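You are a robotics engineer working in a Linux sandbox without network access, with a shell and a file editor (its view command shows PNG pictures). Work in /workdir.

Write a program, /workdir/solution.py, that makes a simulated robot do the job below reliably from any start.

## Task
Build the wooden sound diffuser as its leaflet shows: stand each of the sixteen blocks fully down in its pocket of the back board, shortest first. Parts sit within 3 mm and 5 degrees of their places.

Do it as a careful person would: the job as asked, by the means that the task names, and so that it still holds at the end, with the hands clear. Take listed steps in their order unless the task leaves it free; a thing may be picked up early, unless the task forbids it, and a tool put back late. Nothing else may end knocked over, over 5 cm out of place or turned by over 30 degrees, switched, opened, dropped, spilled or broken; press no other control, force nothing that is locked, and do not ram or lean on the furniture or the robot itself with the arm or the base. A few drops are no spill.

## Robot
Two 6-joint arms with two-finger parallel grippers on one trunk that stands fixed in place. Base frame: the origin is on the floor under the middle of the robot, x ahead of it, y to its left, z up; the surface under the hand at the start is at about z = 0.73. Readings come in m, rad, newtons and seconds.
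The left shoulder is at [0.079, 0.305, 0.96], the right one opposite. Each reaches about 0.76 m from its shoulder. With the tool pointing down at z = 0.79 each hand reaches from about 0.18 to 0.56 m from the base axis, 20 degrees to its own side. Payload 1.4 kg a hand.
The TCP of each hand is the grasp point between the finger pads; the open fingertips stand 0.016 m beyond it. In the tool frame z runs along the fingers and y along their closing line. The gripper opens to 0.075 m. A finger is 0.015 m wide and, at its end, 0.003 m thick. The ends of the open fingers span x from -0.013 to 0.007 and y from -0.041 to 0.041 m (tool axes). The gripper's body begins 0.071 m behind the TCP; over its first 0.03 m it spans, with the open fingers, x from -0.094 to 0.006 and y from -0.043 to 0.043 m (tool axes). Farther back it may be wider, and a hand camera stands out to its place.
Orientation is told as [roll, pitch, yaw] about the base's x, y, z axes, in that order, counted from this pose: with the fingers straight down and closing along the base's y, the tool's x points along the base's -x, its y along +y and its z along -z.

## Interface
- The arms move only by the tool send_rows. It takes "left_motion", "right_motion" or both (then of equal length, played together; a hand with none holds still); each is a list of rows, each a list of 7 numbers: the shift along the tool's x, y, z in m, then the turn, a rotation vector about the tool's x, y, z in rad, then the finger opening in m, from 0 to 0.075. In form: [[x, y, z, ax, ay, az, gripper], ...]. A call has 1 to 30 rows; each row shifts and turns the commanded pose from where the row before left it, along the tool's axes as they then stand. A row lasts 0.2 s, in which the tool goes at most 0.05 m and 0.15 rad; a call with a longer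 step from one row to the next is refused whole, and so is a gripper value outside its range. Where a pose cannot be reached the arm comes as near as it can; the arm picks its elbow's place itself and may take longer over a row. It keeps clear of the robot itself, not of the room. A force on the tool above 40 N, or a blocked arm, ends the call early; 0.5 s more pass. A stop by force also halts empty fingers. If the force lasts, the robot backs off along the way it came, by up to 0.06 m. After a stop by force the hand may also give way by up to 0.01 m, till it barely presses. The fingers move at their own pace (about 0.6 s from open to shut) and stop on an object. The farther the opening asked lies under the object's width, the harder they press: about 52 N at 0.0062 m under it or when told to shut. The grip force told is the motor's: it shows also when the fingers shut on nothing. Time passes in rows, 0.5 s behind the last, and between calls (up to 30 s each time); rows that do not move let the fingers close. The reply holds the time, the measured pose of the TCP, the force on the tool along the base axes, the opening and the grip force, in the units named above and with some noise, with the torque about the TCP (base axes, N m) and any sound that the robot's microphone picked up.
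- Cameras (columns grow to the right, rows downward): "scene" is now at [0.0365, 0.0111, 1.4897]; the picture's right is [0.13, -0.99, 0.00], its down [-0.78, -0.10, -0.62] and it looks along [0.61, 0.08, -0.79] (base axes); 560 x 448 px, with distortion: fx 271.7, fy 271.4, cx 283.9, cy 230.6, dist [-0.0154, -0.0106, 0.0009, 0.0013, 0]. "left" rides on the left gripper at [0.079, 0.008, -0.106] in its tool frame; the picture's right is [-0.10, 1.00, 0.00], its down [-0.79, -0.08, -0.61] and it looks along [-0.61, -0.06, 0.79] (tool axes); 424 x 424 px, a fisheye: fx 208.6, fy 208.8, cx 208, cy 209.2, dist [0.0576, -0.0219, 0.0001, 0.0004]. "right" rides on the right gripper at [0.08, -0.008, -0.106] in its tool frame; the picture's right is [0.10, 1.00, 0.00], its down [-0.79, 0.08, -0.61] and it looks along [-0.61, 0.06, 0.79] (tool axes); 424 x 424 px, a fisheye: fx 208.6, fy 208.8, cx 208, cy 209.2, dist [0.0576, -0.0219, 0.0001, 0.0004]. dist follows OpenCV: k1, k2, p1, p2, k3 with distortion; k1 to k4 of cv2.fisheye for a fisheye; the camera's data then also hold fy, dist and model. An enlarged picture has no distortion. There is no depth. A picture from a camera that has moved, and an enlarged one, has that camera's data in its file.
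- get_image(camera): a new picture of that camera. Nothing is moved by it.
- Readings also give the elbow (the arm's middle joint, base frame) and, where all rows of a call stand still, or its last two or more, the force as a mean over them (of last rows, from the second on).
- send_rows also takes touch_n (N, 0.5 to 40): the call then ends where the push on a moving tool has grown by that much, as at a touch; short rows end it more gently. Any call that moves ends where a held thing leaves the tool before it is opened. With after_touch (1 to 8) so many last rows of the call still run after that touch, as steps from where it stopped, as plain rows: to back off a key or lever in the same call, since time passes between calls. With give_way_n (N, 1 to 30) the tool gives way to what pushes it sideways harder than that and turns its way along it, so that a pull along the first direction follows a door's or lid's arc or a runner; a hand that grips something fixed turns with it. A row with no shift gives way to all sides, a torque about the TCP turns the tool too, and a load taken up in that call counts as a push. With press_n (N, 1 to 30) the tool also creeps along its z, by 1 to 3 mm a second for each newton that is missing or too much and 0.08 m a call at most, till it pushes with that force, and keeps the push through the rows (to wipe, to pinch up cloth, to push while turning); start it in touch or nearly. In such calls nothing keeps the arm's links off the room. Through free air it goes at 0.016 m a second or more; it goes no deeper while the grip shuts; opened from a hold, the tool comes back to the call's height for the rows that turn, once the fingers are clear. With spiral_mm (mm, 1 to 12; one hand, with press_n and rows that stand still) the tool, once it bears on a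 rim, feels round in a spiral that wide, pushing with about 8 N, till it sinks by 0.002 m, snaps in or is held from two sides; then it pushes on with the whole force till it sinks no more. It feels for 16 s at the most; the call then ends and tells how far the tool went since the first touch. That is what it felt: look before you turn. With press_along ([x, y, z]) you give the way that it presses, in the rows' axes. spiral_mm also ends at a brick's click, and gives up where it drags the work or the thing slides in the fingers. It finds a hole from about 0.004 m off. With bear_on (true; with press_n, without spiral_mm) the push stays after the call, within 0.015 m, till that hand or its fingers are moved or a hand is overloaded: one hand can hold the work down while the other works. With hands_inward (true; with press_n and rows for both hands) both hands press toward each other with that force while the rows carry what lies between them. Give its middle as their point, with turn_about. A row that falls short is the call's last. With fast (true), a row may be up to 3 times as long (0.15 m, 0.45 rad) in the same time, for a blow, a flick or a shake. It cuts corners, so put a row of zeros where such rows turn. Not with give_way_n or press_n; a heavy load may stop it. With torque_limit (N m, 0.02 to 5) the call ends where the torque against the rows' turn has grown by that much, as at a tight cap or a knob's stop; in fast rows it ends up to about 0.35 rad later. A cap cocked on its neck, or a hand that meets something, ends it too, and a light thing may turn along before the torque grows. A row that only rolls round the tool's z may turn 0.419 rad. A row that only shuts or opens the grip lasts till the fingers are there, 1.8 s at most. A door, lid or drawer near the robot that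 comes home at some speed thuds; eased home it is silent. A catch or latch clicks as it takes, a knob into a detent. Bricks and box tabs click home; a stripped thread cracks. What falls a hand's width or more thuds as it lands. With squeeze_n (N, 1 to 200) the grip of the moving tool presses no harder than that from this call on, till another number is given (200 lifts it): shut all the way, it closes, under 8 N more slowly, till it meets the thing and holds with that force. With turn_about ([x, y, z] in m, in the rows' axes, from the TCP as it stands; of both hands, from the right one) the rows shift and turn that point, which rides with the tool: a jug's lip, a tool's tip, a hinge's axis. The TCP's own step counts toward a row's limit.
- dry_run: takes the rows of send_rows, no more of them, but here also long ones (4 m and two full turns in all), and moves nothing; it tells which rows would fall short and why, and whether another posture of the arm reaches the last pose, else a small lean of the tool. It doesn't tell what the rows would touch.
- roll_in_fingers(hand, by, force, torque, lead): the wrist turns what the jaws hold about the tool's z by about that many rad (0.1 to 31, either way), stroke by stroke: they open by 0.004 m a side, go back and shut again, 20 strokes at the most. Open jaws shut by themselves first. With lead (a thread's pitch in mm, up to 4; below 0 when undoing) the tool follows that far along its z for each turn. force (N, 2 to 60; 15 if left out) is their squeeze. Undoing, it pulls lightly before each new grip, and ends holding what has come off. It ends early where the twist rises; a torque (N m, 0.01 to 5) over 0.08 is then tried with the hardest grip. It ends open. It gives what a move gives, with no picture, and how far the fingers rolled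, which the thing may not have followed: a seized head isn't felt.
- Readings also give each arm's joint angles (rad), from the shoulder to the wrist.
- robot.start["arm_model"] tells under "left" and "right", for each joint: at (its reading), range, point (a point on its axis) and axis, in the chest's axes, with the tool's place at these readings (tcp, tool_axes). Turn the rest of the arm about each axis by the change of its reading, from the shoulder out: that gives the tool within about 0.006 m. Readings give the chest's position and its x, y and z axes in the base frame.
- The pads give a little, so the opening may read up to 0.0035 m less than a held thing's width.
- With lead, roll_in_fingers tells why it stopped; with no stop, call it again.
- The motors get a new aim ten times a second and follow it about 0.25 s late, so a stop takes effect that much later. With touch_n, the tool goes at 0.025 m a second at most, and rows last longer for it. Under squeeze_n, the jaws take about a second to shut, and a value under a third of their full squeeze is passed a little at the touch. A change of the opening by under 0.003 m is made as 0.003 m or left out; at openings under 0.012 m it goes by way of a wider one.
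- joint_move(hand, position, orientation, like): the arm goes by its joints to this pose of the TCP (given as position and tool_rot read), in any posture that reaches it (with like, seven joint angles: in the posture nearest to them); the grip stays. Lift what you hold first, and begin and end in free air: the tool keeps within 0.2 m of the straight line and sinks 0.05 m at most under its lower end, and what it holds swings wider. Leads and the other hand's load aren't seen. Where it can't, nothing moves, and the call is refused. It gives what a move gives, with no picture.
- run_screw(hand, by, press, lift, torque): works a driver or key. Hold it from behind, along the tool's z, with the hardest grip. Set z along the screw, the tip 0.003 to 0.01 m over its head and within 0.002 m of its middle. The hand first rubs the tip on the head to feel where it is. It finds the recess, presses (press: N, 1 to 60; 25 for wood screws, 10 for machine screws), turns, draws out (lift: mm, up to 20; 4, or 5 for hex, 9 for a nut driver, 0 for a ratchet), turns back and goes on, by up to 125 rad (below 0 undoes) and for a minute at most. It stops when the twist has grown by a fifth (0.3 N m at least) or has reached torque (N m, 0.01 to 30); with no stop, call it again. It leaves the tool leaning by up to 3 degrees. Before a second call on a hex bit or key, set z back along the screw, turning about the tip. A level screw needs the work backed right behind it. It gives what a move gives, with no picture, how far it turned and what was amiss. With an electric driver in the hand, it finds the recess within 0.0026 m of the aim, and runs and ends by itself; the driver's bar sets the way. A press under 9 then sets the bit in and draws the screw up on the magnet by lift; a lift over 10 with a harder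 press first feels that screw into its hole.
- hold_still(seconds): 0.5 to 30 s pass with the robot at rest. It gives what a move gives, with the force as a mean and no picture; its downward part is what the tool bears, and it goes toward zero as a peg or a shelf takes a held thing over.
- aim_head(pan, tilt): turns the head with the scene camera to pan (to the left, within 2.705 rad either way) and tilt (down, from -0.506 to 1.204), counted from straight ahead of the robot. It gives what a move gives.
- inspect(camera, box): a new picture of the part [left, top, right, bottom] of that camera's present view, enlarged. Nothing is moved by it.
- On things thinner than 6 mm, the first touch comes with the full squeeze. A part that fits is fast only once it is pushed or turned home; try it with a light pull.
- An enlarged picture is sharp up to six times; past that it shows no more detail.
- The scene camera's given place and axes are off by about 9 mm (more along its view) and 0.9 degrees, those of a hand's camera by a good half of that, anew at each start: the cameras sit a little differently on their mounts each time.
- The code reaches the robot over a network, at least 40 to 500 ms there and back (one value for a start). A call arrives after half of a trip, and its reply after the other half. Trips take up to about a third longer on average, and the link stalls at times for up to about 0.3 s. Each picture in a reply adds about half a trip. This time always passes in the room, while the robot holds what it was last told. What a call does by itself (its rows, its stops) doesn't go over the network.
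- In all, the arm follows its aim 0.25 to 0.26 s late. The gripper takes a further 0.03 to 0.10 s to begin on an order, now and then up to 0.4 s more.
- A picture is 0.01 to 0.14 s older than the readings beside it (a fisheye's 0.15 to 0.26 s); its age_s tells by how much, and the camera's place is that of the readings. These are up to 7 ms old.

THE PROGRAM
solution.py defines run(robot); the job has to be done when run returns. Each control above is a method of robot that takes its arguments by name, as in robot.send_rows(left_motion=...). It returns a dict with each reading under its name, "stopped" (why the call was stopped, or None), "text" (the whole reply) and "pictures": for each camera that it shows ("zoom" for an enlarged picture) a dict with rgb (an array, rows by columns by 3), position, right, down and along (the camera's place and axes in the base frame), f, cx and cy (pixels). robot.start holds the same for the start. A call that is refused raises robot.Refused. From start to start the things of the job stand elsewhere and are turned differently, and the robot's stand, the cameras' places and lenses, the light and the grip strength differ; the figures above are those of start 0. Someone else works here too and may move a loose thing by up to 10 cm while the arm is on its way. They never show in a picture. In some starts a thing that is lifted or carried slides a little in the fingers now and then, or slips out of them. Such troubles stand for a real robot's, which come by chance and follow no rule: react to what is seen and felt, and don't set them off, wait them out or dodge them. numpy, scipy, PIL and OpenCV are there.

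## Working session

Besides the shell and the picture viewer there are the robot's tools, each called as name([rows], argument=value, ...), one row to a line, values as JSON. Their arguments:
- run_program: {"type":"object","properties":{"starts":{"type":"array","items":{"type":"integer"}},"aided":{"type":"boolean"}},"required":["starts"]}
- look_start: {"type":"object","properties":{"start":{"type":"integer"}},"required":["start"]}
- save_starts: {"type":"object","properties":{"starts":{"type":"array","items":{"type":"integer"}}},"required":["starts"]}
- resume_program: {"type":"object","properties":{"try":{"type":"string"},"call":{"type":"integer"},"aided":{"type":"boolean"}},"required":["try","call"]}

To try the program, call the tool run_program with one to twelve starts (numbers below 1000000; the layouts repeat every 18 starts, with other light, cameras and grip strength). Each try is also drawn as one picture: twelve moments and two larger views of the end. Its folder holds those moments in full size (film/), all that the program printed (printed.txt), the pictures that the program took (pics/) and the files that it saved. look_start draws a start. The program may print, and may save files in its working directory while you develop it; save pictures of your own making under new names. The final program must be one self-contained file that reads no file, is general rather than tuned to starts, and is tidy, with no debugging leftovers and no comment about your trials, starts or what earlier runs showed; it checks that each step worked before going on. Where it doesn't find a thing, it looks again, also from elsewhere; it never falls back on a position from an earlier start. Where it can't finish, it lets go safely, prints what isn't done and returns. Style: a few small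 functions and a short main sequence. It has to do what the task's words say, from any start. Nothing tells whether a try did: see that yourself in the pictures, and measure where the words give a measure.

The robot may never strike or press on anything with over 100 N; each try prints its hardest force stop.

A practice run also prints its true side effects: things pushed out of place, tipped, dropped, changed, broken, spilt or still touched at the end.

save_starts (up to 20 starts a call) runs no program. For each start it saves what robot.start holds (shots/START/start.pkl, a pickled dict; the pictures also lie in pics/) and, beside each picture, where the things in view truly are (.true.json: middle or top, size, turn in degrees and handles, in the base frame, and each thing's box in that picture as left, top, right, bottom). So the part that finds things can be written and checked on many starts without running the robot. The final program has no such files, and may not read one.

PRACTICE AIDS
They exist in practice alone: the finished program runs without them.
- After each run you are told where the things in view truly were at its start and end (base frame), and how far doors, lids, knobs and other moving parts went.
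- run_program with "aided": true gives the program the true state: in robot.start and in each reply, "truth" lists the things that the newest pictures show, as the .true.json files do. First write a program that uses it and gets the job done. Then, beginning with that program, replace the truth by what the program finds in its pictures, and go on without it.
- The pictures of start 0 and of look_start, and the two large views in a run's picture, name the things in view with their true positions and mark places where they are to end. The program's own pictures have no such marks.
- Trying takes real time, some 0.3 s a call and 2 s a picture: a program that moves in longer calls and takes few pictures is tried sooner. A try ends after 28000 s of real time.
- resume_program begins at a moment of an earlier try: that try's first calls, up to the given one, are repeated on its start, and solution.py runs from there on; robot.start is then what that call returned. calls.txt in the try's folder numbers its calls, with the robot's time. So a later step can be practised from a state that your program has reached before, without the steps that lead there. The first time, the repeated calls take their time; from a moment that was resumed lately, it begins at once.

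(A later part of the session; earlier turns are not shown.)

```bash
cd /workdir && ls dev | head -100 && wc -l src/* && cat dev/pv2.py
```

```text
MUJOCO_LOG.TXT
a1.py
a2.py
a3.py
a4.py
a5.py
a6.py
a7.py
a8.py
arm1.py
b1.py
b2.py
b3.py
b4.py
b5.py
b6.py
b7.py
b8.py
b9.py
build.py
c1.py
c1all
c2.py
c3.py
c4.py
c5.py
c6.py
c7.py
c8.py
cal0.pkl
cols.npy
cols2.npy
d1.py
d590.py
dbg.py
drop.py
drop0.txt
drop_last.txt
drop_pv1.txt
drop_pv2.txt
drop_pv25.txt
drop_pv5.txt
dry.npy
dsum
dsum_out.txt
e1.py
e2.py
ed.py
ev
ex_common.py
f1.py
f2.py
f3.py
f4.py
f5.py
f6.py
f7.py
fake.py
final_037.py
final_040.py
frozen
grip.py
grip2.py
grounds.pkl
h.py
hf.py
kin.py
lg
lint.py
m.py
m0.png
m1.png
m2.png
mm.py
mont.py
o1.txt
o1_c1.txt
o2.txt
o2_c1.txt
plot.py
pm.py
pv1.py
pv12.py
pv2.py
pv25.py
pv5.py
s1.py
s2.py
s3.py
s4.py
s5.py
shim.py
sol_016.py
sol_022.py
sol_031.py
sol_033.py
sol_035.py
sol_037dev.py
src_017
  116 src/a_geom.py
  172 src/b_view.py
  222 src/c_things.py
  175 src/d_world.py
  222 src/e_arm.py
  220 src/f_plan.py
  249 src/g_look.py
  230 src/h_act.py
   54 src/z_main.py
 1660 total
def travel(arm, world, goal):
    """Crosses to a pose or above it. A held block stays low, so that it can't fall far, and climbs where it must."""
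    if arm.adrift:
        arm.reset()
    heights, points = world.terrain()[-1], hand_points(max(arm.gap, arm.opening))
    if arm.held:
        points = np.r_[points, apply(arm.held.pose, BLOCK_SHELL * arm.held.half)]
    line = np.linspace(arm.angles, arm.reach(goal), 41)
    poses, floor = arm.pose_at(line), heights if arm.held else np.maximum(heights, CRUISE - CLEARANCE)
    way = np.r_[0, np.cumsum(norm(np.diff(apply(poses, points), axis=0), axis=2).max(1))]

    def lack(angles, heights):
        out, up = body_shortfall(arm, angles)
        up = np.maximum(shortfall(apply(arm.pose_at(angles), points), heights), up - 0.008) + CLEARANCE
        return np.c_[out + np.minimum(way, way[-1] - way).clip(0, CLEARANCE), 0 * out, up]

    if arm.held:
        across = np.cross((poses[-1] - poses[0])[:3, 3], (0, 0, 1)); across /= norm(across) + 1e-9
        bows = np.multiply.outer(np.outer((0, -.03, .03, -.06, .06, -.09, .09), np.sin(np.linspace(0, np.pi, 41)) ** 0.7), across)
        def toil(bow):
            bowed = frame(bow) @ poses
            lifts = (np.maximum(shortfall(apply(bowed, points), heights) + CLEARANCE, 0) - abs(way - way[:, None])).max(1)
            spots = (bowed @ arm.held.pose)[:, :3, 3]
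            inner = cv2.distanceTransform(world.field, cv2.DIST_L2, 5)[cell_of(spots)] * CELL
            drop = spots[:, 2] + lifts - HEIGHTS[arm.held.kind] / 2 - TABLE
            return (drop * np.exp(-inner / 0.08)).mean() * (1 + 2 * abs(bow).max()) + (spare(arm.angles_for(bowed)).min() < 0.03) * (abs(bow).max() > 0)
        poses = frame(min(bows, key=toil)) @ poses
        line = arm.reach(poses)
    bulge, path = np.zeros((len(line), 3)), line
    for _ in range(8):
        needed = lack(path, floor)
        if needed.max() < 0.002:
            break
        bulge = (bulge + np.maximum(needed, 0) - abs(way - way[:, None])[..., None]).max(1)
        path = arm.reach(frame(bulge) @ poses)
    if lack(path, heights).max() > CLEARANCE / 2:
        raise Mishap("there is no free way for the hand")
    dbg("travel", arm.name, "lifts", bulge[::10, 2] * 1e3, "OUT %.0f" % (1e3 * bulge[:, 0].max()) * bool(bulge[:, 0].any()), "tries", _, "lack %.1f" % (1e3 * lack(path, heights)[:, 2].max()))  #DBG
    if bulge[0].max() > 0.002:
        arm.slide(arm.pose_at(path[0]), 0.06, 0)
    arm.follow(path[1:], 0.1 if arm.held else 0.2)
```

```bash
cd /workdir && cat src/f_plan.py src/g_look.py
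```

```text
# ---------------------------------------------------------------- planning

Move = namedtuple("Move", "cost arm block grasp width goal pocket")
TURNS = frame(turn=Rotation.create_group("O").as_rotvec())
SAME_STANCE = TURNS[abs(TURNS[:, 2, 2]) > 0.9]
LEANS = np.radians([-50, -45, -40, -35, -25, -15, -8, -2, 4, 10, 15, 20, 25, 30, 35, 40, 45, 50, 55])
FINGERS = hand_points(WIDTH)[:, 2] > -0.059
DIAGONAL, COMFORT = 0.055, 4.2


def grasps(block, width):
    """Tool poses at which the fingers hold a block from above, by two faces or two edges, and a cost for each."""
    poses, costs = [], []
    turns = TURNS if width == WIDTH else yawed(np.pi / 4) @ SAME_STANCE
    for turn in turns[(block.pose @ turns)[:, 2, 2] > 0.55]:
        half = abs(turn[:3, :3].T) @ block.half
        play = (width == WIDTH) * max(half[0] - 0.02, 0.009 * (block.pose[0, 3] < 0.21))
        depths = (0.014, 0.024) if abs(2 * half[1] - width) < 0.002 else ()
        for lean, depth, shift in grid(LEANS, depths, (-play, 0, play) if play > 0.001 else [0]):
            pad = half[2] - depth + 0.008 * (np.cos(lean) + abs(np.sin(lean)))
            poses.append(turn @ frame((shift, 0, pad), (0, -lean, 0)) @ DOWN @ frame((0, 0, -0.008)))
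            costs.append(3 * (lean - 0.2) ** 2 + 0.004 / depth + 0.5 * (shift != 0) + 2 * (width != WIDTH))
    poses = np.reshape(poses, (-1, 4, 4))
    clear = ~inside(apply(poses, hand_points(width)[~FINGERS]), Box(np.eye(4), block.half + 0.008)).any(1)
    return poses[clear], np.array(costs)[clear]


def spare(angles):
    """How far the joints are from their limits."""
    return np.minimum(angles - LIMITS[0], LIMITS[1] - angles).min(-1)


def body_shortfall(arm, angles):
    """How far the hand would have to move out to clear the robot's shoulder, and up to clear its plate."""
    as_read_and_true = np.array([arm.forward(angles), arm.pose_at(angles)])
    x, y, z = np.moveaxis(apply(as_read_and_true, hand_points(DIAGONAL)), -1, 0)
    out = np.interp(z, (0.92, 0.95), (0.035, 0.055)) - np.hypot(x - arm.root[0], y - arm.root[1])
    up = (PLATE_TOP + 0.012) * (x < PLATE_EDGE + np.where(z > PLATE_UNDERSIDE, 0.004, -0.02)) - z
    return out[0].max(-1), up.max((0, -1))


def backed(poses, rise):
    """Where the hand comes down from: higher up in the plane of its fingers, and clear of the robot's plate."""
    way = np.multiply.outer(np.clip(18 * (0.22 - poses[..., 0, 3]), 0, 0.7), (1, 0, 0)) + (0, 0, 1)
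    way -= (way * poses[..., :3, 1]).sum(-1, keepdims=True) * poses[..., :3, 1]
    return frame(rise * way / way[..., 2:]) @ poses


def room(poses, terrain, width, part=slice(None)):
    """The widest margin that the hand, or a part of it, keeps from everything with its fingers opened by as much."""
    margins, free = np.zeros(len(poses)), np.arange(len(poses))
    for margin, heights in zip(MARGINS, terrain):
        hand = hand_points(min(width + 2 * margin, 0.075))[part]
        free = free[shortfall(apply(poses[free], hand), heights) < -0.002 - margin / 8]
        margins[free] = margin
    return margins


def blind(arm, poses):
    """Whether the robot's plate hides each pose's place from the hand's camera on the way down."""
    eyes, spots = (backed(poses, 0.035) @ arm.mount)[:, :3, 3], poses[:, :3, 3]
    share = np.clip((eyes[:, 2] - PLATE_TOP) / (eyes[:, 2] - spots[:, 2]), 0, 1)
    return eyes[:, 0] + share * (spots[:, 0] - eyes[:, 0]) < PLATE_EDGE + 0.005


def effort(arm, poses, terrain, width, rise=0.07):
    """A cost for coming down to each pose from so high; endless where the arm can't."""
    costs = np.full(len(poses), np.inf)
    able = np.nonzero(poses[:, 2, 2] < -0.5)[0]
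    if len(able):
        angles = arm.angles_for(np.array([backed(poses[able], share * rise) for share in (0, 0.4, 1)]))
        slack = spare(angles).min(0)
        near = (slack > 0.04) & (poses[able, 0, 3] < 0.34)
        if near.any():
            slack[near] *= np.max(body_shortfall(arm, angles[:, near]), (0, 1)) < 0
        able, slack = able[slack > 0.04], slack[slack > 0.04]
    if len(able):
        with np.errstate(divide="ignore"):
            costs[able] = (0.008 / room(poses[able], terrain, width)) ** 2 + 0.03 / slack + 6 * blind(arm, poses[able])
    for failure in arm.failures:
        costs += np.maximum(2.5 - 6 * norm((poses - failure)[:, :3] * (1, 1, 1, 15), axis=(1, 2)), 0)
    return costs


def easiest(arm, block, holds, width, taking, goal, terrain):
    """The best of these holds for bringing a block to a goal, any way round."""
    ends = goal @ SAME_STANCE
    poses = (ends[:, None] @ holds).reshape(-1, 4, 4)
    costs = effort(arm, poses, terrain, width, max(0.07, 0.02 + HEIGHTS[block.kind])).reshape(len(ends), -1) + taking
    end, hold = np.unravel_index(costs.argmin(), costs.shape)
    return Move(costs.min(), arm, block, holds[hold], width, ends[end], None)


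def moves(arms, world, block, goals, width=WIDTH):
    """For each goal the easiest way to bring the block there with one grip."""
    best = [Move(np.inf, None, block, None, width, goal, None) for goal in goals]
    terrain, (holds, base) = world.terrain(block), grasps(block, width)
    for arm in arms:
        taking = base + effort(arm, block.pose @ holds, terrain, width)
        able = np.isfinite(taking)
        for i, goal in enumerate(goals if able.any() else ()):
            if taking.min() < best[i].cost:
                move = easiest(arm, block, holds[able], width, taking[able], goal, terrain)
                best[i] = move if move.cost < best[i].cost else best[i]
    return best


def placements(arms, world, blocks):
    """A move into a pocket for each of these blocks of one kind, with the pockets shared out for the best."""
    others = stamp(world.ground.copy(), [b for b in world.loose if all(b is not block for block in blocks)])
    pockets = [pocket for pocket in world.vacant(blocks[0].kind)
               if shortfall(apply(world.board, POCKETS[pocket] + BLOCK_SHELL * (0.021, 0.021, 0)), others) < 0.002]
    table = [moves(arms, world, block, [world.seat(pocket).pose for pocket in pockets]) for block in blocks]
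    costs = np.array([[min(move.cost, 99) for move in row] for row in table])
    return [table[i][j]._replace(pocket=pockets[j]) for i, j in zip(*linear_sum_assignment(costs))]


def free_places(world, block, stances):
    """Poses in which a block could be set down on the table, at the most open spots."""
    empty = np.uint8(world.relief(block) < TABLE + 0.003)
    clearance = CELL * cv2.distanceTransform(empty, cv2.DIST_L2, 5) * world.field
    rule_out(clearance, block.pose, 0.025)
    places = []
    while len(places) < 10 and clearance.max() > norm((stances[0, :2, :3] * block.half).sum(1)) + 0.006:
        spot = frame((*MAP_CORNER + CELL * np.array(np.unravel_index(clearance.argmax(), MAP_SHAPE)), 0))
        rule_out(clearance, spot, 0.05)
        places.append([on_table(block._replace(pose=spot @ stance)).pose for stance in stances])
    return places


def relays(arms, world, block, stances, width=WIDTH):
    """For each free spot the easiest way to set the block down there, the best first."""
    goals = [pose for place in free_places(world, block, stances) for pose in place]
    options = moves(arms, world, block, goals, width)
    spots = [options[first:first + len(stances)] for first in range(0, len(options), len(stances))]
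    return sorted((move for move in (min(spot, key=cost_of) for spot in spots) if move.arm), key=cost_of)


def cost_of(move):
    return move.cost


def imagined(world, move):
    """The world as it would be after a block was set down."""
    after = copy.copy(world)
    after.forget(move.block)
    after.loose.append(move.block._replace(pose=move.goal))
    return after


def set_aside(arms, world, block):
    """Ways to stand a block on a free spot, or else to lay it down where it can be stood up afterward."""
    options = relays(arms, world, block, UPRIGHT[::3])
    if not options or options[0].cost > COMFORT:
        options = sorted(options + relays(arms, world, block, UPRIGHT[::3], DIAGONAL), key=cost_of)
    if options:
        return options
    for move in relays(arms, world, block, LYING[::3]):
        after = imagined(world, move)
        upright = [on_table(block._replace(pose=frame(move.goal[:3, 3]) @ stance)).pose for stance in UPRIGHT[::3]]
        standing = min(map(cost_of, moves(arms, after, after.loose[-1], upright)))
        options.append(move._replace(cost=move.cost + min(standing, 20)))
    return sorted(options, key=cost_of)


def nearest_rest(arm, world):
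    """The handiest pose in which to set down the block that a hand holds: upright if possible, else where it was."""
    block, terrain = arm.held._replace(pose=arm.pose @ arm.held.pose), world.terrain()
    places = free_places(world, block, UPRIGHT[::3]) + free_places(world, block, LYING[::3])
    options = [easiest(arm, block, inv(arm.held.pose)[None], round(arm.gap, 3),
                       5 * norm((goal - block.pose)[:2, 3]) - 4 * abs(goal[2, 2]), goal, terrain)
               for place in places for goal in place]
    move = min(options, key=cost_of, default=None)
    return move.goal if move and move.cost < np.inf else arm.source


def in_the_way(arms, world, block):
    """What the best grip on a block costs, with the clearing of its way, and the loose blocks to be cleared."""
    bare, others = copy.copy(world), [other for other in world.loose if other is not block]
    bare.loose, best = [], (np.inf, [])
    maps = [stamp(np.zeros(MAP_SHAPE), grown([other], MARGINS[3])) for other in others]
    for width in (WIDTH, DIAGONAL):
        holds, costs = grasps(block, width)
        costs += np.min([effort(arm, block.pose @ holds, bare.terrain(), width) for arm in arms], axis=0)
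        points = apply(block.pose @ holds, hand_points(width + 2 * MARGINS[3]))
        met = np.reshape([shortfall(points, heights) > 0 for heights in maps], (len(maps), len(holds)))
        costs += 2.5 * met.sum(0)
        if costs.min(initial=np.inf) < best[0]:
            best = costs.min(), list(itertools.compress(others, met[:, costs.argmin()]))
    return best


def detours(arms, world, due):
    """Ways to set a due block or one that is in the way down elsewhere, costed with what is left to do then."""
    queue = list(due)
    for rank, block in enumerate(queue):
        options, is_due = set_aside(arms, world, block), rank < len(due)
        if is_due or not options or options[0].cost > COMFORT:
            queue += [other for other in in_the_way(arms, world, block)[1] if all(other is not b for b in queue)]
        for move in options if is_due else options[:4]:
            after = imagined(world, move)
            left = [other for other in after.loose if other.kind == due[0].kind]
            later = min(map(cost_of, placements(arms, after, left)), default=np.inf)
            if later > COMFORT:
                later = min(later, (12 if is_due else 3) + min(in_the_way(arms, after, other)[0] for other in left))
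            yield move._replace(cost=move.cost + later)


def next_move(arms, world, patience):
    """Fallen blocks go back to the table, then the shortest go in, by a detour if need be. None if nothing can go."""
    for block in sorted((block for block in world.loose if not is_flat(block)), key=lambda block: -block.pose[2, 3]):
        for move in set_aside(arms, world, block):
            return move
    due = [block for block in world.loose if block.kind == world.due()]
    options = [move for move in placements(arms, world, due) if move.arm] if due else []
    if not options or patience and min(map(cost_of, options)) > COMFORT:
        options += detours(arms, world, due)
    return min(options, key=cost_of, default=None)


# ---------------------------------------------------------------- getting about

CLEARANCE, CRUISE = 0.015, 0.85


def travel(arm, world, goal):
    """Crosses to a pose or above it. A held block stays low, so that it can't fall far, and climbs where it must."""
    if arm.adrift:
        arm.reset()
    heights, points = world.terrain()[-1], hand_points(max(arm.gap, arm.opening))
    if arm.held:
        points = np.r_[points, apply(arm.held.pose, BLOCK_SHELL * arm.held.half)]
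    line = np.linspace(arm.angles, arm.reach(goal), 41)
    poses, floor = arm.pose_at(line), heights if arm.held else np.maximum(heights, CRUISE - CLEARANCE)
    way = np.r_[0, np.cumsum(norm(np.diff(apply(poses, points), axis=0), axis=2).max(1))]

    def lack(angles, heights):
        out, up = body_shortfall(arm, angles)
        up = np.maximum(shortfall(apply(arm.pose_at(angles), points), heights), up - 0.008) + CLEARANCE
        return np.c_[out + np.minimum(way, way[-1] - way).clip(0, CLEARANCE), 0 * out, up]

    bulge, path = np.zeros((len(line), 3)), line
    for _ in range(8):
        needed = lack(path, floor)
        if needed.max() < 0.002:
            break
        bulge = (bulge + np.maximum(needed, 0) - abs(way - way[:, None])[..., None]).max(1)
        path = arm.reach(frame(bulge) @ poses)
    if lack(path, heights).max() > CLEARANCE / 2:
        raise Mishap("there is no free way for the hand")
    dbg("travel", arm.name, "lifts", bulge[::10, 2] * 1e3, "OUT %.0f" % (1e3 * bulge[:, 0].max()) * bool(bulge[:, 0].any()), "tries", _, "lack %.1f" % (1e3 * lack(path, heights)[:, 2].max()))  #DBG
    if bulge[0].max() > 0.002:
        arm.slide(arm.pose_at(path[0]), 0.06, 0)
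    arm.follow(path[1:], 0.1 if arm.held else 0.2)


def park(arms, world):
    for arm in arms:
        if norm((arm.pose - arm.home)[:3, 3]) > 0.08:
            travel(arm, world, arm.home)
            arm.reset()


# ---------------------------------------------------------------- looking

WIDE_LOOK, BOARD_LOOK = ((0.03, -0.04, 0.02), 150), ((0, 0, 0.03), 55)
CLOSE_LOOKS = (((0.03, 0.12, 0.015), 105), ((0.03, -0.17, 0.015), 105))
BOARD_VIEWS = (((-0.08, 0.06, 0.14), -40, 8), ((0.02, 0, 0.17), -40, 15), ((0.02, 0, 0.19), -25, 20),
               ((-0.05, 0.03, 0.16), -15, 10), ((0.02, 0, 0.18), -55, 10))
SWEEPS = (((0.3, 0.16, 0.94), -70, 0), ((0.3, 0.25, 0.9), -20, -25), ((0.45, 0.14, 0.94), -20, 15),
          ((0.45, 0.3, 0.94), 0, 15), ((0.36, 0.32, 0.96), 50, 5))


def look(arm, world, target, size, spread=0.015, needed=True):
    """A picture from the hand, set right by what is known to be in it. The arm learns from it where it is."""
    view = arm.picture(target, size)
    before, view.score = arm.pose, 0  #DBG
    known = view.register(*world.landmarks(view, arm.boxes()), target, spread)
    dbg("look", arm.name, "score %.2f" % view.score, "fix", deg(twist(inv(before) @ view.pose @ inv(arm.mount))).round(1))  #DBG
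    show(view, world, arm)  #DBG
    if known:
        arm.learn(view.pose @ inv(arm.mount))
    elif needed:
        raise Mishap("the hand's camera does not show what was expected")
    return view


def locate_board(head):
    """Finds the board, whose front edge faces the robot, and sets the head's pose and colours right by it."""
    head.gains = 1
    board = find_board(head.picture((0.43, -0.03, RIM), 130), (0.42, -0.02), 0.2, np.radians(np.arange(-44, 45, 4)))
    if board is not None:
        view = head.picture(board[:3, 3], 55)
        board = find_board(view, board[:2, 3], 0.01, [twist(board)[5]])
    if board is None:
        raise Mishap("the board is not to be seen")
    head.gains, eye = balance(view, board), head.eye[:3, 3]
    level = frame(eye + (board[:3, 3] - eye) * (RIM - eye[2]) / (board[2, 3] - eye[2])) @ yawed(twist(board)[5])
    dbg("board", deg(twist(board)), deg(twist(level)), head.gains)  #DBG
    head.eye = level @ inv(board) @ head.eye
    back = inv(find_plate(head.picture((PLATE_EDGE, 0, PLATE_TOP), 130)))
    dbg("plate", deg(twist(back)), deg(twist(back @ level)))  #DBG
    head.eye = back @ head.eye
    return back @ level


def discover(head):
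    """Finds the board, the leaflet and its pattern, and the blocks that the head can see."""
    board = locate_board(head)
    view = head.picture(board[:3, 3] + (0.3, 0, 0.1), 90)
    leaflet = find_leaflet(view, board)
    if leaflet is None:
        raise Mishap("the leaflet is not to be seen")
    world = World(board, leaflet)
    for offset, size in (*CLOSE_LOOKS, WIDE_LOOK):
        wide = head.picture(world.point(offset), size)
        for kind, count in world.lacking().items():
            world.loose += [fit.block for fit in search_flat(wide, kind, UPRIGHT, world.area, world.boxes())[:count]]
    world.pattern = read_map(view, leaflet, world.blocks())
    spots = np.array([board[:2, 3]] + [block.pose[:2, 3] for block in world.loose])
    world.field, world.area = hull(spots), np.c_[spots.min(0) - 0.12, spots.max(0) + 0.12]
    dbg("discovered", len(world.loose), world.pattern)  #DBG
    show(wide, world)  #DBG
    return world


def sight_fingers(arm):
    """A picture of the open fingers, where it puts the camera on the hand, and how well the fingers fit it."""
    view = arm.picture(apply(arm.pose, np.array((0, 0, 0.06))), 125)
    lines, shifts = pieces(FINGER_LINES + (0, arm.gap / 2, 0), 4), np.arange(-0.02, 0.021, 0.002)
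    fingers, score = view.locate(np.r_[lines, lines * (1, -1, 1)], arm.pose @ frame(grid(shifts, shifts, shifts)),
                                 np.repeat((0.006, 0.001), 3), 0.003)
    dbg("fingers", arm.name, score, deg(twist(inv(arm.pose) @ fingers))[:3])  #DBG
    return view, inv(fingers) @ view.pose, score


def calibrate(arm, world):
    """Finds where the fingers are in the hand's camera, as two backgrounds agree on it, and where the hand truly is."""
    mounts = []
    for spot, yaw, lean in BOARD_VIEWS:
        travel(arm, world, pointing(world.point(np.multiply(spot, (1, arm.side, 1))), yaw * arm.side, lean))
        view, mount, score = sight_fingers(arm)
        mounts += [(score, mount)] * bool(score > 0.7)
        agreeing = [other for other in mounts if norm((other[1] - mount)[:3, 3]) < 0.003]
        if len(agreeing) < 2:
            continue
        board = find_board(view, world.board[:2, 3], 0.06, np.linspace(-0.1, 0.1, 5) + twist(world.board)[5])
        dbg("calibrate", arm.name, len(mounts), board is not None and deg(twist(inv(world.board) @ board)))  #DBG
        if board is not None:
            arm.mount, arm.gains = max(agreeing, key=lambda other: other[0])[1], arm.gains * balance(view, board)
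            arm.learn(world.board @ inv(board) @ view.pose @ inv(arm.mount))
            look(arm, world, world.point(0), 125)
            if not world.pattern:
                view = look(arm, world, world.point((0.2, -0.1, 0.02)), 120, needed=False)
                world.pattern = read_map(view, world.leaflet, world.blocks() + arm.boxes())
            return park([arm], world)
    raise Mishap(f"the {arm.name} hand's camera does not make out its fingers and the board")


def look_down(arms, world, spot, yaw=-20):
    """Brings the nearer hand above a spot, looking past the robot's plate. Gives that arm and its picture."""
    arm = arms[int(spot[1] < world.board[1, 3])]
    park([other for other in arms if other is not arm], world)
    lean = np.interp(spot[0], (0.21, 0.25, 0.45, 0.62), (-25, 10, 10, 45))
    aim = pointing((max(spot[0], 0.21) + 0.045, spot[1], RIM), yaw * arm.side, lean)
    travel(arm, world, aim @ frame((0, 0, -0.14)))
    return arm, look(arm, world, spot, 110, needed=False)


def vantages(head, arms, world, kind):
    """Ever more pictures in which a missing block might show, each with its camera and the area to be searched."""
    yield head, world.wide, world.area
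    for spot in world.suspects(world.wide, kind, world.area, []):
        yield *look_down(arms, world, spot), spot[:2, None] + (-0.04, 0.04)
    for spot in [block.pose[:3, 3] for block in world.lost if block.kind == kind][-1:]:
        yield *look_down(arms, world, spot), spot[:2, None] + (-0.12, 0.12)
    for ((x, y, z), yaw, lean), arm in itertools.product(SWEEPS, arms):
        park([other for other in arms if other is not arm], world)
        travel(arm, world, pointing((x, y * arm.side + world.board[1, 3], z), yaw * arm.side, lean))
        yield arm, look(arm, world, apply(arm.pose, np.array((-0.05, 0, 0.17))), 165, needed=False), world.area


def sightings(world, kind, camera, view, area):
    """What a picture shows of a missing block, flat on the table or in any pose, the best fit first."""
    boxes = world.boxes() + camera.boxes()
    fits = [fit for stances in (UPRIGHT, LYING) for fit in search_flat(view, kind, stances, area, boxes)]
    for spot in world.suspects(view, kind, area, camera.boxes()):
        if not any(world.believes(fit) and fit.score > SURE for fit in fits):
            fits += sorted(search_tumbled(camera.close_up(spot), kind, spot, boxes, world.relief()), key=score_of)[-2:]
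    dbg("  fits", camera.name, sorted([(round(float(f.score), 2), bool(world.believes(f))) for f in fits])[-6:])  #DBG
    return sorted(filter(world.believes, fits), key=world.credit, reverse=True)


def second_look(arms, world, block):
    """A find as a hand's camera shows it from another side, where a chance likeness falls apart."""
    arm, _ = look_down(arms, world, block.pose[:3, 3], 25)
    view = arm.close_up(block.pose[:3, 3])
    fits = [world.refind(view, block, arm.boxes())]
    if is_flat(fits[0].block, 0.008):
        fits += [refit_widely(view, block, world.boxes() + arm.boxes(), stances) for stances in (UPRIGHT, LYING)]
    dbg("  stances", [(round(float(f.score), 2), is_upright(f.block)) for f in fits])  #DBG
    return max(fits, key=world.credit)


def seek(head, arms, world, kind):
    """Looks for a missing block from one place after another. Tells if it has found it."""
    for camera, view, area in vantages(head, arms, world, kind):
        for fit in sightings(world, kind, camera, view, area)[:2]:
            if camera is not head or fit.score < SURE or not is_upright(fit.block):
                first = fit  #DBG
                fit = second_look(arms, world, fit.block)
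                dbg("SECOND", first.block.pose[:3, 3], first.block.pose[2, :3], "%.2f -> %.2f %.2f" % (first.score, *fit[1:3]), "moved %.0f" % (1e3 * apart(first.block, fit.block)), world.believes(fit))  #DBG
            if world.believes(fit):
                world.admit(fit.block)
                return True
    return False


def review(head, arms, world):
    """Checks the seated blocks. A hand's camera decides on those that are unconfirmed or that the head's doubts."""
    view = head.picture(world.point(BOARD_LOOK[0]), BOARD_LOOK[1])
    for pocket, block in list(world.seated.items()):
        if pocket not in world.trusted or world.verdict(view, pocket, []) < 0 and world.changed(block):
            arm, close = look_down(arms, world, block.pose[:3, 3])
            if world.verdict(close, pocket, arm.boxes()) < 0:
                del world.seated[pocket]
            dbg("DOUBTED", pocket, pocket in world.seated, _LAST["review"][-2:])  #DBG
    world.trusted = set(world.seated)
    park(arms, world)


def map_clutter(arms, world):
    """Maps the things that stand beside the kit, from rows of three pictures that each hand takes on its side."""
    kit = hull([block.pose[:2, 3] for block in world.loose] + [world.board[:2, 3], (0.1, -0.3), (0.1, 0.3)])
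    beside, heights = cv2.dilate(kit, disc(0.035 / CELL)) == 0, world.bare
    for arm in arms:
        for x, z, lean in ((0.33, 1.06, 15), (0.46, 1.02, 20)):
            views = []
            for y in (0.47, 0.35, 0.41):
                travel(arm, world, pointing((x, y * arm.side, z), 0, lean))
                views.append(look(arm, world, np.array((x + 0.03, (y - 0.04) * arm.side, TABLE)), 150, needed=False))
            heights = np.maximum(heights, stereo_heights(*views, world.boxes() + arm.boxes()) * beside)
        park(arms, world)
    world.ground, world.mapped = heights, True
    cv2.imwrite("map%03d.png" % _N[0], np.uint8(np.clip((world.relief() - TABLE) * 1000, 0, 255)))  #DBG


def survey(head, arms, world):
    """Brings what is known up to date, and seeks the blocks that are not where they were."""
    world.compare(head.picture(world.point(WIDE_LOOK[0]), WIDE_LOOK[1]))
    for block in world.follow(world.wide, world.loose, [], 0.004):
        if world.changed(block) and world.follow(head.close_up(block.pose[:3, 3]), [block], []):
            world.lose(block)
    review(head, arms, world)
    dbg("review", [item for item in _LAST.pop("review", []) if int(item.split(":")[0]) in world.seated])  #DBG
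    if world.lacking() != world.sought:
        for kind in world.lacking():
            while kind in world.lacking() and seek(head, arms, world, kind):
                park(arms, world)
        park(arms, world)
        world.sought = world.lacking()
    if not world.lacking():
        world.before, world.earlier, world.counted = world.wide, world.blocks(), True
    if not world.mapped:
        map_clutter(arms, world)
    dbg("survey", len(world.seated), len(world.loose), world.lacking(), audit(world))  #DBG
    n = _N[0]; _N[0] = world.wide.n; show(world.wide, world); _N[0] = n  #DBG
```

```bash
cd /workdir && cat src/h_act.py src/z_main.py
```

```text
# ---------------------------------------------------------------- taking and placing

SLIPS = grid(np.arange(-12, 13), [0], np.arange(-9, 22), [0], np.arange(-240, 241, 30), [0]) / 1000
CAUGHT = 0.0065  # a foot that has sunk so far is past the chamfers
NUDGES = 0.0018 * np.array([(0, 0, 0), (0, 0, 0), (0, 0, 0), (1, 0, 0), (-1, 0, 0), (0, 1, 0), (0, -1, 0)])


def offset(pose, goal):
    """How far a pose is from a goal in x, y and yaw, and the point at which that holds."""
    return np.r_[(goal - pose)[:2, 3], twist(goal @ inv(pose))[5]], pose[:3, 3]


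def follow_block(arm, world, block, size):
    """Looks at a loose block from above and gives it as it stands now."""
    view = look(arm, world, block.pose[:3, 3], size, needed=False)
    if any(other is block for other in world.follow(view, world.loose, arm.boxes())):
        world.lose(block)
    for other in world.loose:
        if other.kind == block.kind and norm((other.pose - block.pose)[:3, 3]) < 0.02:
            return other
    raise Mishap("the block is no longer where it was")


def approach(arm, world, move):
    """Brings the hand above the block. Gives the move again, changed if the closer look calls for it."""
    for _ in range(3):
        travel(arm, world, backed(move.block.pose @ move.grasp, 0.05))
        block = follow_block(arm, world, move.block, 120)
        if effort(arm, (block.pose @ move.grasp)[None], world.terrain(block), move.width)[0] < move.cost + 3:
            return move._replace(block=block)
        move = moves([arm], world, block, [move.goal], move.width)[0]._replace(pocket=move.pocket)
        dbg("REPLANNED", move.cost)  #DBG
        if move.arm is None:
            break
    raise Mishap("there is no room for the hand")


def measure_held(arm, world, doubt, lead=0.25):
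    """Finds in the hand's picture how the block sits between the fingers. It has slid if that fits better by a lead."""
    if not arm.holds():
        raise Mishap("the block is not between the fingers")
    view = arm.picture(apply(arm.pose, np.array((0, 0, 0.02))), 78)
    block = arm.held._replace(pose=arm.pose @ arm.held.pose)
    edges = apply(arm.held.pose, outline(view, block, world.boxes() + arm.boxes(False)))
    if len(edges) < 8:
        return
    slack = np.array((doubt, 0.0001, doubt, 0.001, 3 * doubt, 0.002))
    kept = view.locate(edges, arm.pose[None], slack, 4 * doubt)
    slips = arm.pose @ frame(SLIPS[:, :3], SLIPS[:, 3:])
    slid = view.locate(edges, slips, slack + (0.001, 0, 0.001, 0, 0.01, 0), 0.001)
    pose = slid[0] if slid[1] > kept[1] + lead else kept[0]
    dbg("held kept %.2f" % kept[1], deg(twist(inv(arm.pose) @ kept[0]))[::2].round(1), "slid %.2f" % slid[1], deg(twist(inv(arm.pose) @ slid[0]))[::2].round(1), "SLID" * int(pose is slid[0]))  #DBG
    show(view, world, arm, [apply(pose, edges)])  #DBG
    arm.held = arm.held._replace(pose=inv(arm.pose) @ pose @ arm.held.pose)


def pick(arm, world, move):
    """Takes a block by its top and lifts it a little."""
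    goal = move.block.pose @ move.grasp
    margin = max(room(goal[None], world.terrain(move.block), move.width, FINGERS)[0], MARGINS[0])
    arm.opening = min(move.width + 2 * margin + 0.002, 0.075)
    arm.slide(backed(goal, 0.035), 0.05)
    block = follow_block(arm, world, move.block, 100)
    goal = block.pose @ move.grasp
    arm.trim(lambda: offset(arm.pose, backed(goal, (arm.pose - goal)[2, 3])), 0.0004 + margin / 8)
    arm.slide(goal, 0.03)
    dbg("margin", margin, "at grasp", deg(twist(inv(goal) @ arm.pose)).round(1))  #DBG
    miss = twist(inv(arm.pose) @ goal)
    if miss[2] > 0.008 or norm(miss[:3]) > 0.014:
        arm.slide(backed(arm.pose, 0.04), 0.04)
        raise Mishap("the fingers do not get down beside the block")
    arm.grip(0.0)
    world.forget(block)
    miss = twist(inv(arm.pose) @ goal) * (1, 0, 1, 0, 1, 0)
    arm.held, arm.source = block._replace(pose=frame(miss[:3], miss[3:]) @ inv(move.grasp)), block.pose
    dbg("gap %.1f" % (1e3 * arm.gap))  #DBG
    if not arm.holds():
        world.lose(block)
        raise Mishap("the fingers do not hold the block")
    arm.slide(backed(arm.pose, 0.03), 0.04)
    measure_held(arm, world, 0.0007 if is_flat(block) and move.width == WIDTH else 0.002)


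def let_go(arm, world):
    """Stops pressing, opens the fingers as far as there is room and draws them off upward."""
    width = max(round(arm.gap, 3), WIDTH)
    margin = np.clip(room(arm.pose[None], world.terrain(), width, FINGERS)[0], 0.003, 0.008)
    arm.held = None
    with contextlib.suppress(Mishap):
        arm.drive([arm.angles], 2)
    arm.grip(min(width + 2 * margin, 0.075))
    arm.slide(backed(arm.pose, 0.04), 0.03)


def land(arm, world, foot, mouth):
    """Lines the block's foot up with a pocket's mouth and lowers it by the shoulder alone. Tells if it is on it."""
    def swing(rise):
        point = (arm.pose @ foot)[:3, 3]
        return SHOULDER * (rise + mouth[2, 3] - point[2]) / arm.rates(point)[2, 1]

    height = (arm.pose @ foot - mouth)[2, 3]
    if height > 0.035:
        arm.slide(raised(mouth @ inv(foot), height - 0.008), 0.02)
    arm.slide(arm.pose_at(arm.angles_for(mouth @ inv(foot)) + swing(0.006) - swing(0)), 0.03)
    if (arm.pose @ foot - mouth)[2, 3] > 0.015:
        dbg("HIGH", deg(twist(inv(mouth) @ arm.pose @ foot)))  #DBG
        return False
    look(arm, world, mouth[:3, 3], 100, 0.006, needed=False)
    arm.trim(lambda: offset(arm.pose_at(arm.angles + swing(-0.0007)) @ foot, mouth), 0.0004)
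    hover = deg(twist(inv(mouth) @ arm.pose @ foot))  #DBG
    zs = []  #DBG
    for _ in range(3):
        if (arm.pose @ foot - mouth)[2, 3] > -0.001:
            arm.send([arm.aims + share * swing(-0.005) for share in (0.3, 0.5, 0.7, 0.9, 1, 1)])
            zs.append(round(1e3 * float((arm.pose @ foot - mouth)[2, 3]), 1))  #DBG
    dbg("hover", hover.round(1), "landed", deg(twist(inv(mouth) @ arm.pose @ foot))[:3].round(1), zs)  #DBG
    return norm((arm.pose @ foot - mouth)[:2, 3]) < 0.0025 and (arm.pose @ foot - mouth)[2, 3] < 0.006


def push(arm, foot, mouth):
    """Presses the block down, and again as long as that takes it deeper. Gives how far its foot is in."""
    sunk = 0.002
    for _ in range(3):
        with contextlib.suppress(Mishap):
            arm.drive(arm.reach(raised(arm.pose, np.linspace(-0.002, -0.018, 6))), 2)
        dbg("force", arm.reply[arm.name + "_force"], "j2 %.2f" % arm.angles[2])  #DBG
        before, sunk = sunk, (mouth - arm.pose @ foot)[2, 3]
        dbg("PUSHED" if sunk > CAUGHT else "RIM", deg(twist(inv(mouth) @ arm.pose @ foot)).round(1))  #DBG
        if norm((mouth - arm.pose @ foot)[:2, 3]) > 0.008:
            raise Mishap("the block turns between the fingers")
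        if sunk > POCKET_DEPTH - 0.001 or sunk < before + 0.003:
            break
    return sunk


def insert(arm, world, goal):
    """Brings the held block down into its pocket. Where it meets the rim, that tells its true depth in the hand."""
    to_foot = inv(goal) @ frame(goal[:3, 3] - (0, 0, HEIGHTS[arm.held.kind] / 2))
    mouth, on_rim = raised(goal @ to_foot, POCKET_DEPTH), None

    def depth(tool):
        return (mouth - tool @ arm.held.pose @ to_foot)[2, 3]

    travel(arm, world, raised(goal @ inv(arm.held.pose), POCKET_DEPTH + 0.022))
    for nudge in NUDGES:
        look(arm, world, mouth[:3, 3], 110)
        if on_rim is None:
            measure_held(arm, world, 0.0004)
        else:
            measure_held(arm, world, 0.0007, 0.07)
            ray = (arm.held.pose @ to_foot - arm.mount)[:3, 3]
            shift = 0.6 * np.clip(0.0015 - depth(on_rim), -0.003, 0.003) * ray / norm(ray)
            dbg("contact depth %.1f" % (1e3 * depth(on_rim)))  #DBG
            arm.held = arm.held._replace(pose=frame(shift) @ arm.held.pose)
        if land(arm, world, arm.held.pose @ to_foot, mouth @ frame(nudge)):
            if push(arm, arm.held.pose @ to_foot, mouth) > CAUGHT:
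                measure_held(arm, world, 0.0007, 0.35)
                dbg("in", deg(twist(inv(mouth) @ arm.pose @ arm.held.pose @ to_foot)).round(1))  #DBG
                if depth(arm.pose) > CAUGHT - 0.001:
                    return
            on_rim = arm.pose
        arm.slide(raised(arm.pose, max(depth(arm.pose) + 0.022, 0.01)), 0.03)
    raise Mishap("the block does not go into its pocket")


def confirm(arm, world, pocket):
    """Looks at a block that was just let go. Unless it is seen to be down, the next review looks at it again."""
    seat = world.seated[pocket] = world.seat(pocket)
    verdict = world.verdict(look(arm, world, seat.pose[:3, 3], 110, 0.006, needed=False), pocket, arm.boxes())
    dbg("confirm", verdict, _LAST.pop("review"))  #DBG
    if verdict > 0:
        world.trusted.add(pocket)


def set_down(arm, world, goal, within=0.007):
    """Lowers the held block till it rests on the table. If that is higher or lower than planned, it is sought anew."""
    travel(arm, world, raised(goal @ inv(arm.held.pose), 0.02))
    look(arm, world, goal[:3, 3], 130, needed=False)
    measure_held(arm, world, 0.0004)
    arm.slide(raised(goal @ inv(arm.held.pose), 0.012), 0.04)
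    for aim in (-0.011, -0.019, -0.027):
        arm.slide(raised(goal @ inv(arm.held.pose), aim), 0.02)
        block = arm.held._replace(pose=arm.pose @ arm.held.pose)
        height = (block.pose - goal)[2, 3]
        if height > aim + 0.004:
            break
    dbg("set down", deg(twist(inv(goal) @ block.pose)).round(1))  #DBG
    if height > within:
        rule_out(world.field, goal, 0.03)
        arm.slide(raised(arm.pose, 0.03), 0.04)
        raise Mishap("the block does not get down to the table")
    let_go(arm, world)
    if abs(height) < 0.007 and is_flat(block._replace(pose=goal)):
        world.loose.append(on_table(block))


def carry_out(world, move):
    """Takes a block and puts it into its pocket or onto the table. A grip that went wrong is avoided afterward."""
    arm = move.arm
    dbg("MOVE", NAMES[move.block.kind], arm.name, move.pocket, "%.1f" % move.cost, move.block.pose[:3, 3], "lean %.0f" % np.degrees(np.arcsin(-(move.goal @ move.grasp)[2, 0])), "DIAG" * (move.width > WIDTH), move.goal[:2, 3])  #DBG
    try:
        move = approach(arm, world, move)
        pick(arm, world, move)
        arm.drop = _RNG.random() < SPILL  #DBG
        if move.pocket is None:
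            return set_down(arm, world, move.goal)
        insert(arm, world, move.goal)
    except Mishap:
        arm.failures.append((move.goal if arm.holds() else move.block.pose) @ move.grasp)
        world.upset |= bool(arm.held)
        raise
    let_go(arm, world)
    confirm(arm, world, move.pocket)


def clear(arms, world):
    """Sets down what a hand still holds, opens the fingers and takes both hands out of the way."""
    for arm in arms:
        if arm.holds():
            goal = nearest_rest(arm, world)
            try:
                set_down(arm, world, goal, 0.02)
            except Mishap:
                arm.failures.append(goal @ inv(arm.held.pose))
                raise
        elif arm.held or arm.opening < WIDTH:
            let_go(arm, world)
    park(arms, world)


# ---------------------------------------------------------------- the job

def prepare(robot, head, arms):
    """Takes stock of the table and calibrates the hands. Where that fails, it looks again from another angle."""
    world = None
    for pan, tilt in ((0, 1.0), (-0.15, 0.85), (0.15, 1.15)):
        try:
            if world:
                park(arms, world)
            for arm in arms:
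                arm.follow(arm.reach(arm.home)[None], 0.15)
            head.aim(pan, tilt)
            world = discover(head)
            for arm in arms:
                calibrate(arm, world)
            if world.pattern:
                return world
            raise Mishap("the leaflet can't be read")
        except (Mishap, robot.Refused) as mishap:
            print(f"Looking again: {mishap}.")


def build(robot, head, arms, world):
    """Moves one block after another, with a new look at the table before each."""
    asides = idle = 0
    for rounds_left in range(70, 0, -1):
        try:
            clear(arms, world)
            survey(head, arms, world)
            if len(world.seated) == 16 or idle > 2 or rounds_left < 4:
                return
            move = next_move(arms, world, asides < 5)
            idle = 0 if move else idle + 1
            if move:
                asides = asides + 1 if move.pocket is None else 0
                carry_out(world, move)
            else:
                world.mistrust()
        except (Mishap, robot.Refused) as mishap:
            print(f"Trying anew: {mishap}.")
            dbg("MISHAP", mishap)  #DBG
            state("m%d" % _N[0], world, arms)  #DBG


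def run(robot):
    head, arms = Head(robot), [Arm(robot, name) for name in ("left", "right")]
    world = prepare(robot, head, arms)
    if not world:
        return print("Not done: the kit was not made out, so no block was moved.")
    build(robot, head, arms, world)
    empty = [f"{NAMES[kind]} {len(world.vacant(kind))}" for kind in range(4) if world.vacant(kind)]
    print("Not done: pockets still empty: " + ", ".join(empty) if empty else "All sixteen blocks are in their pockets.")
```

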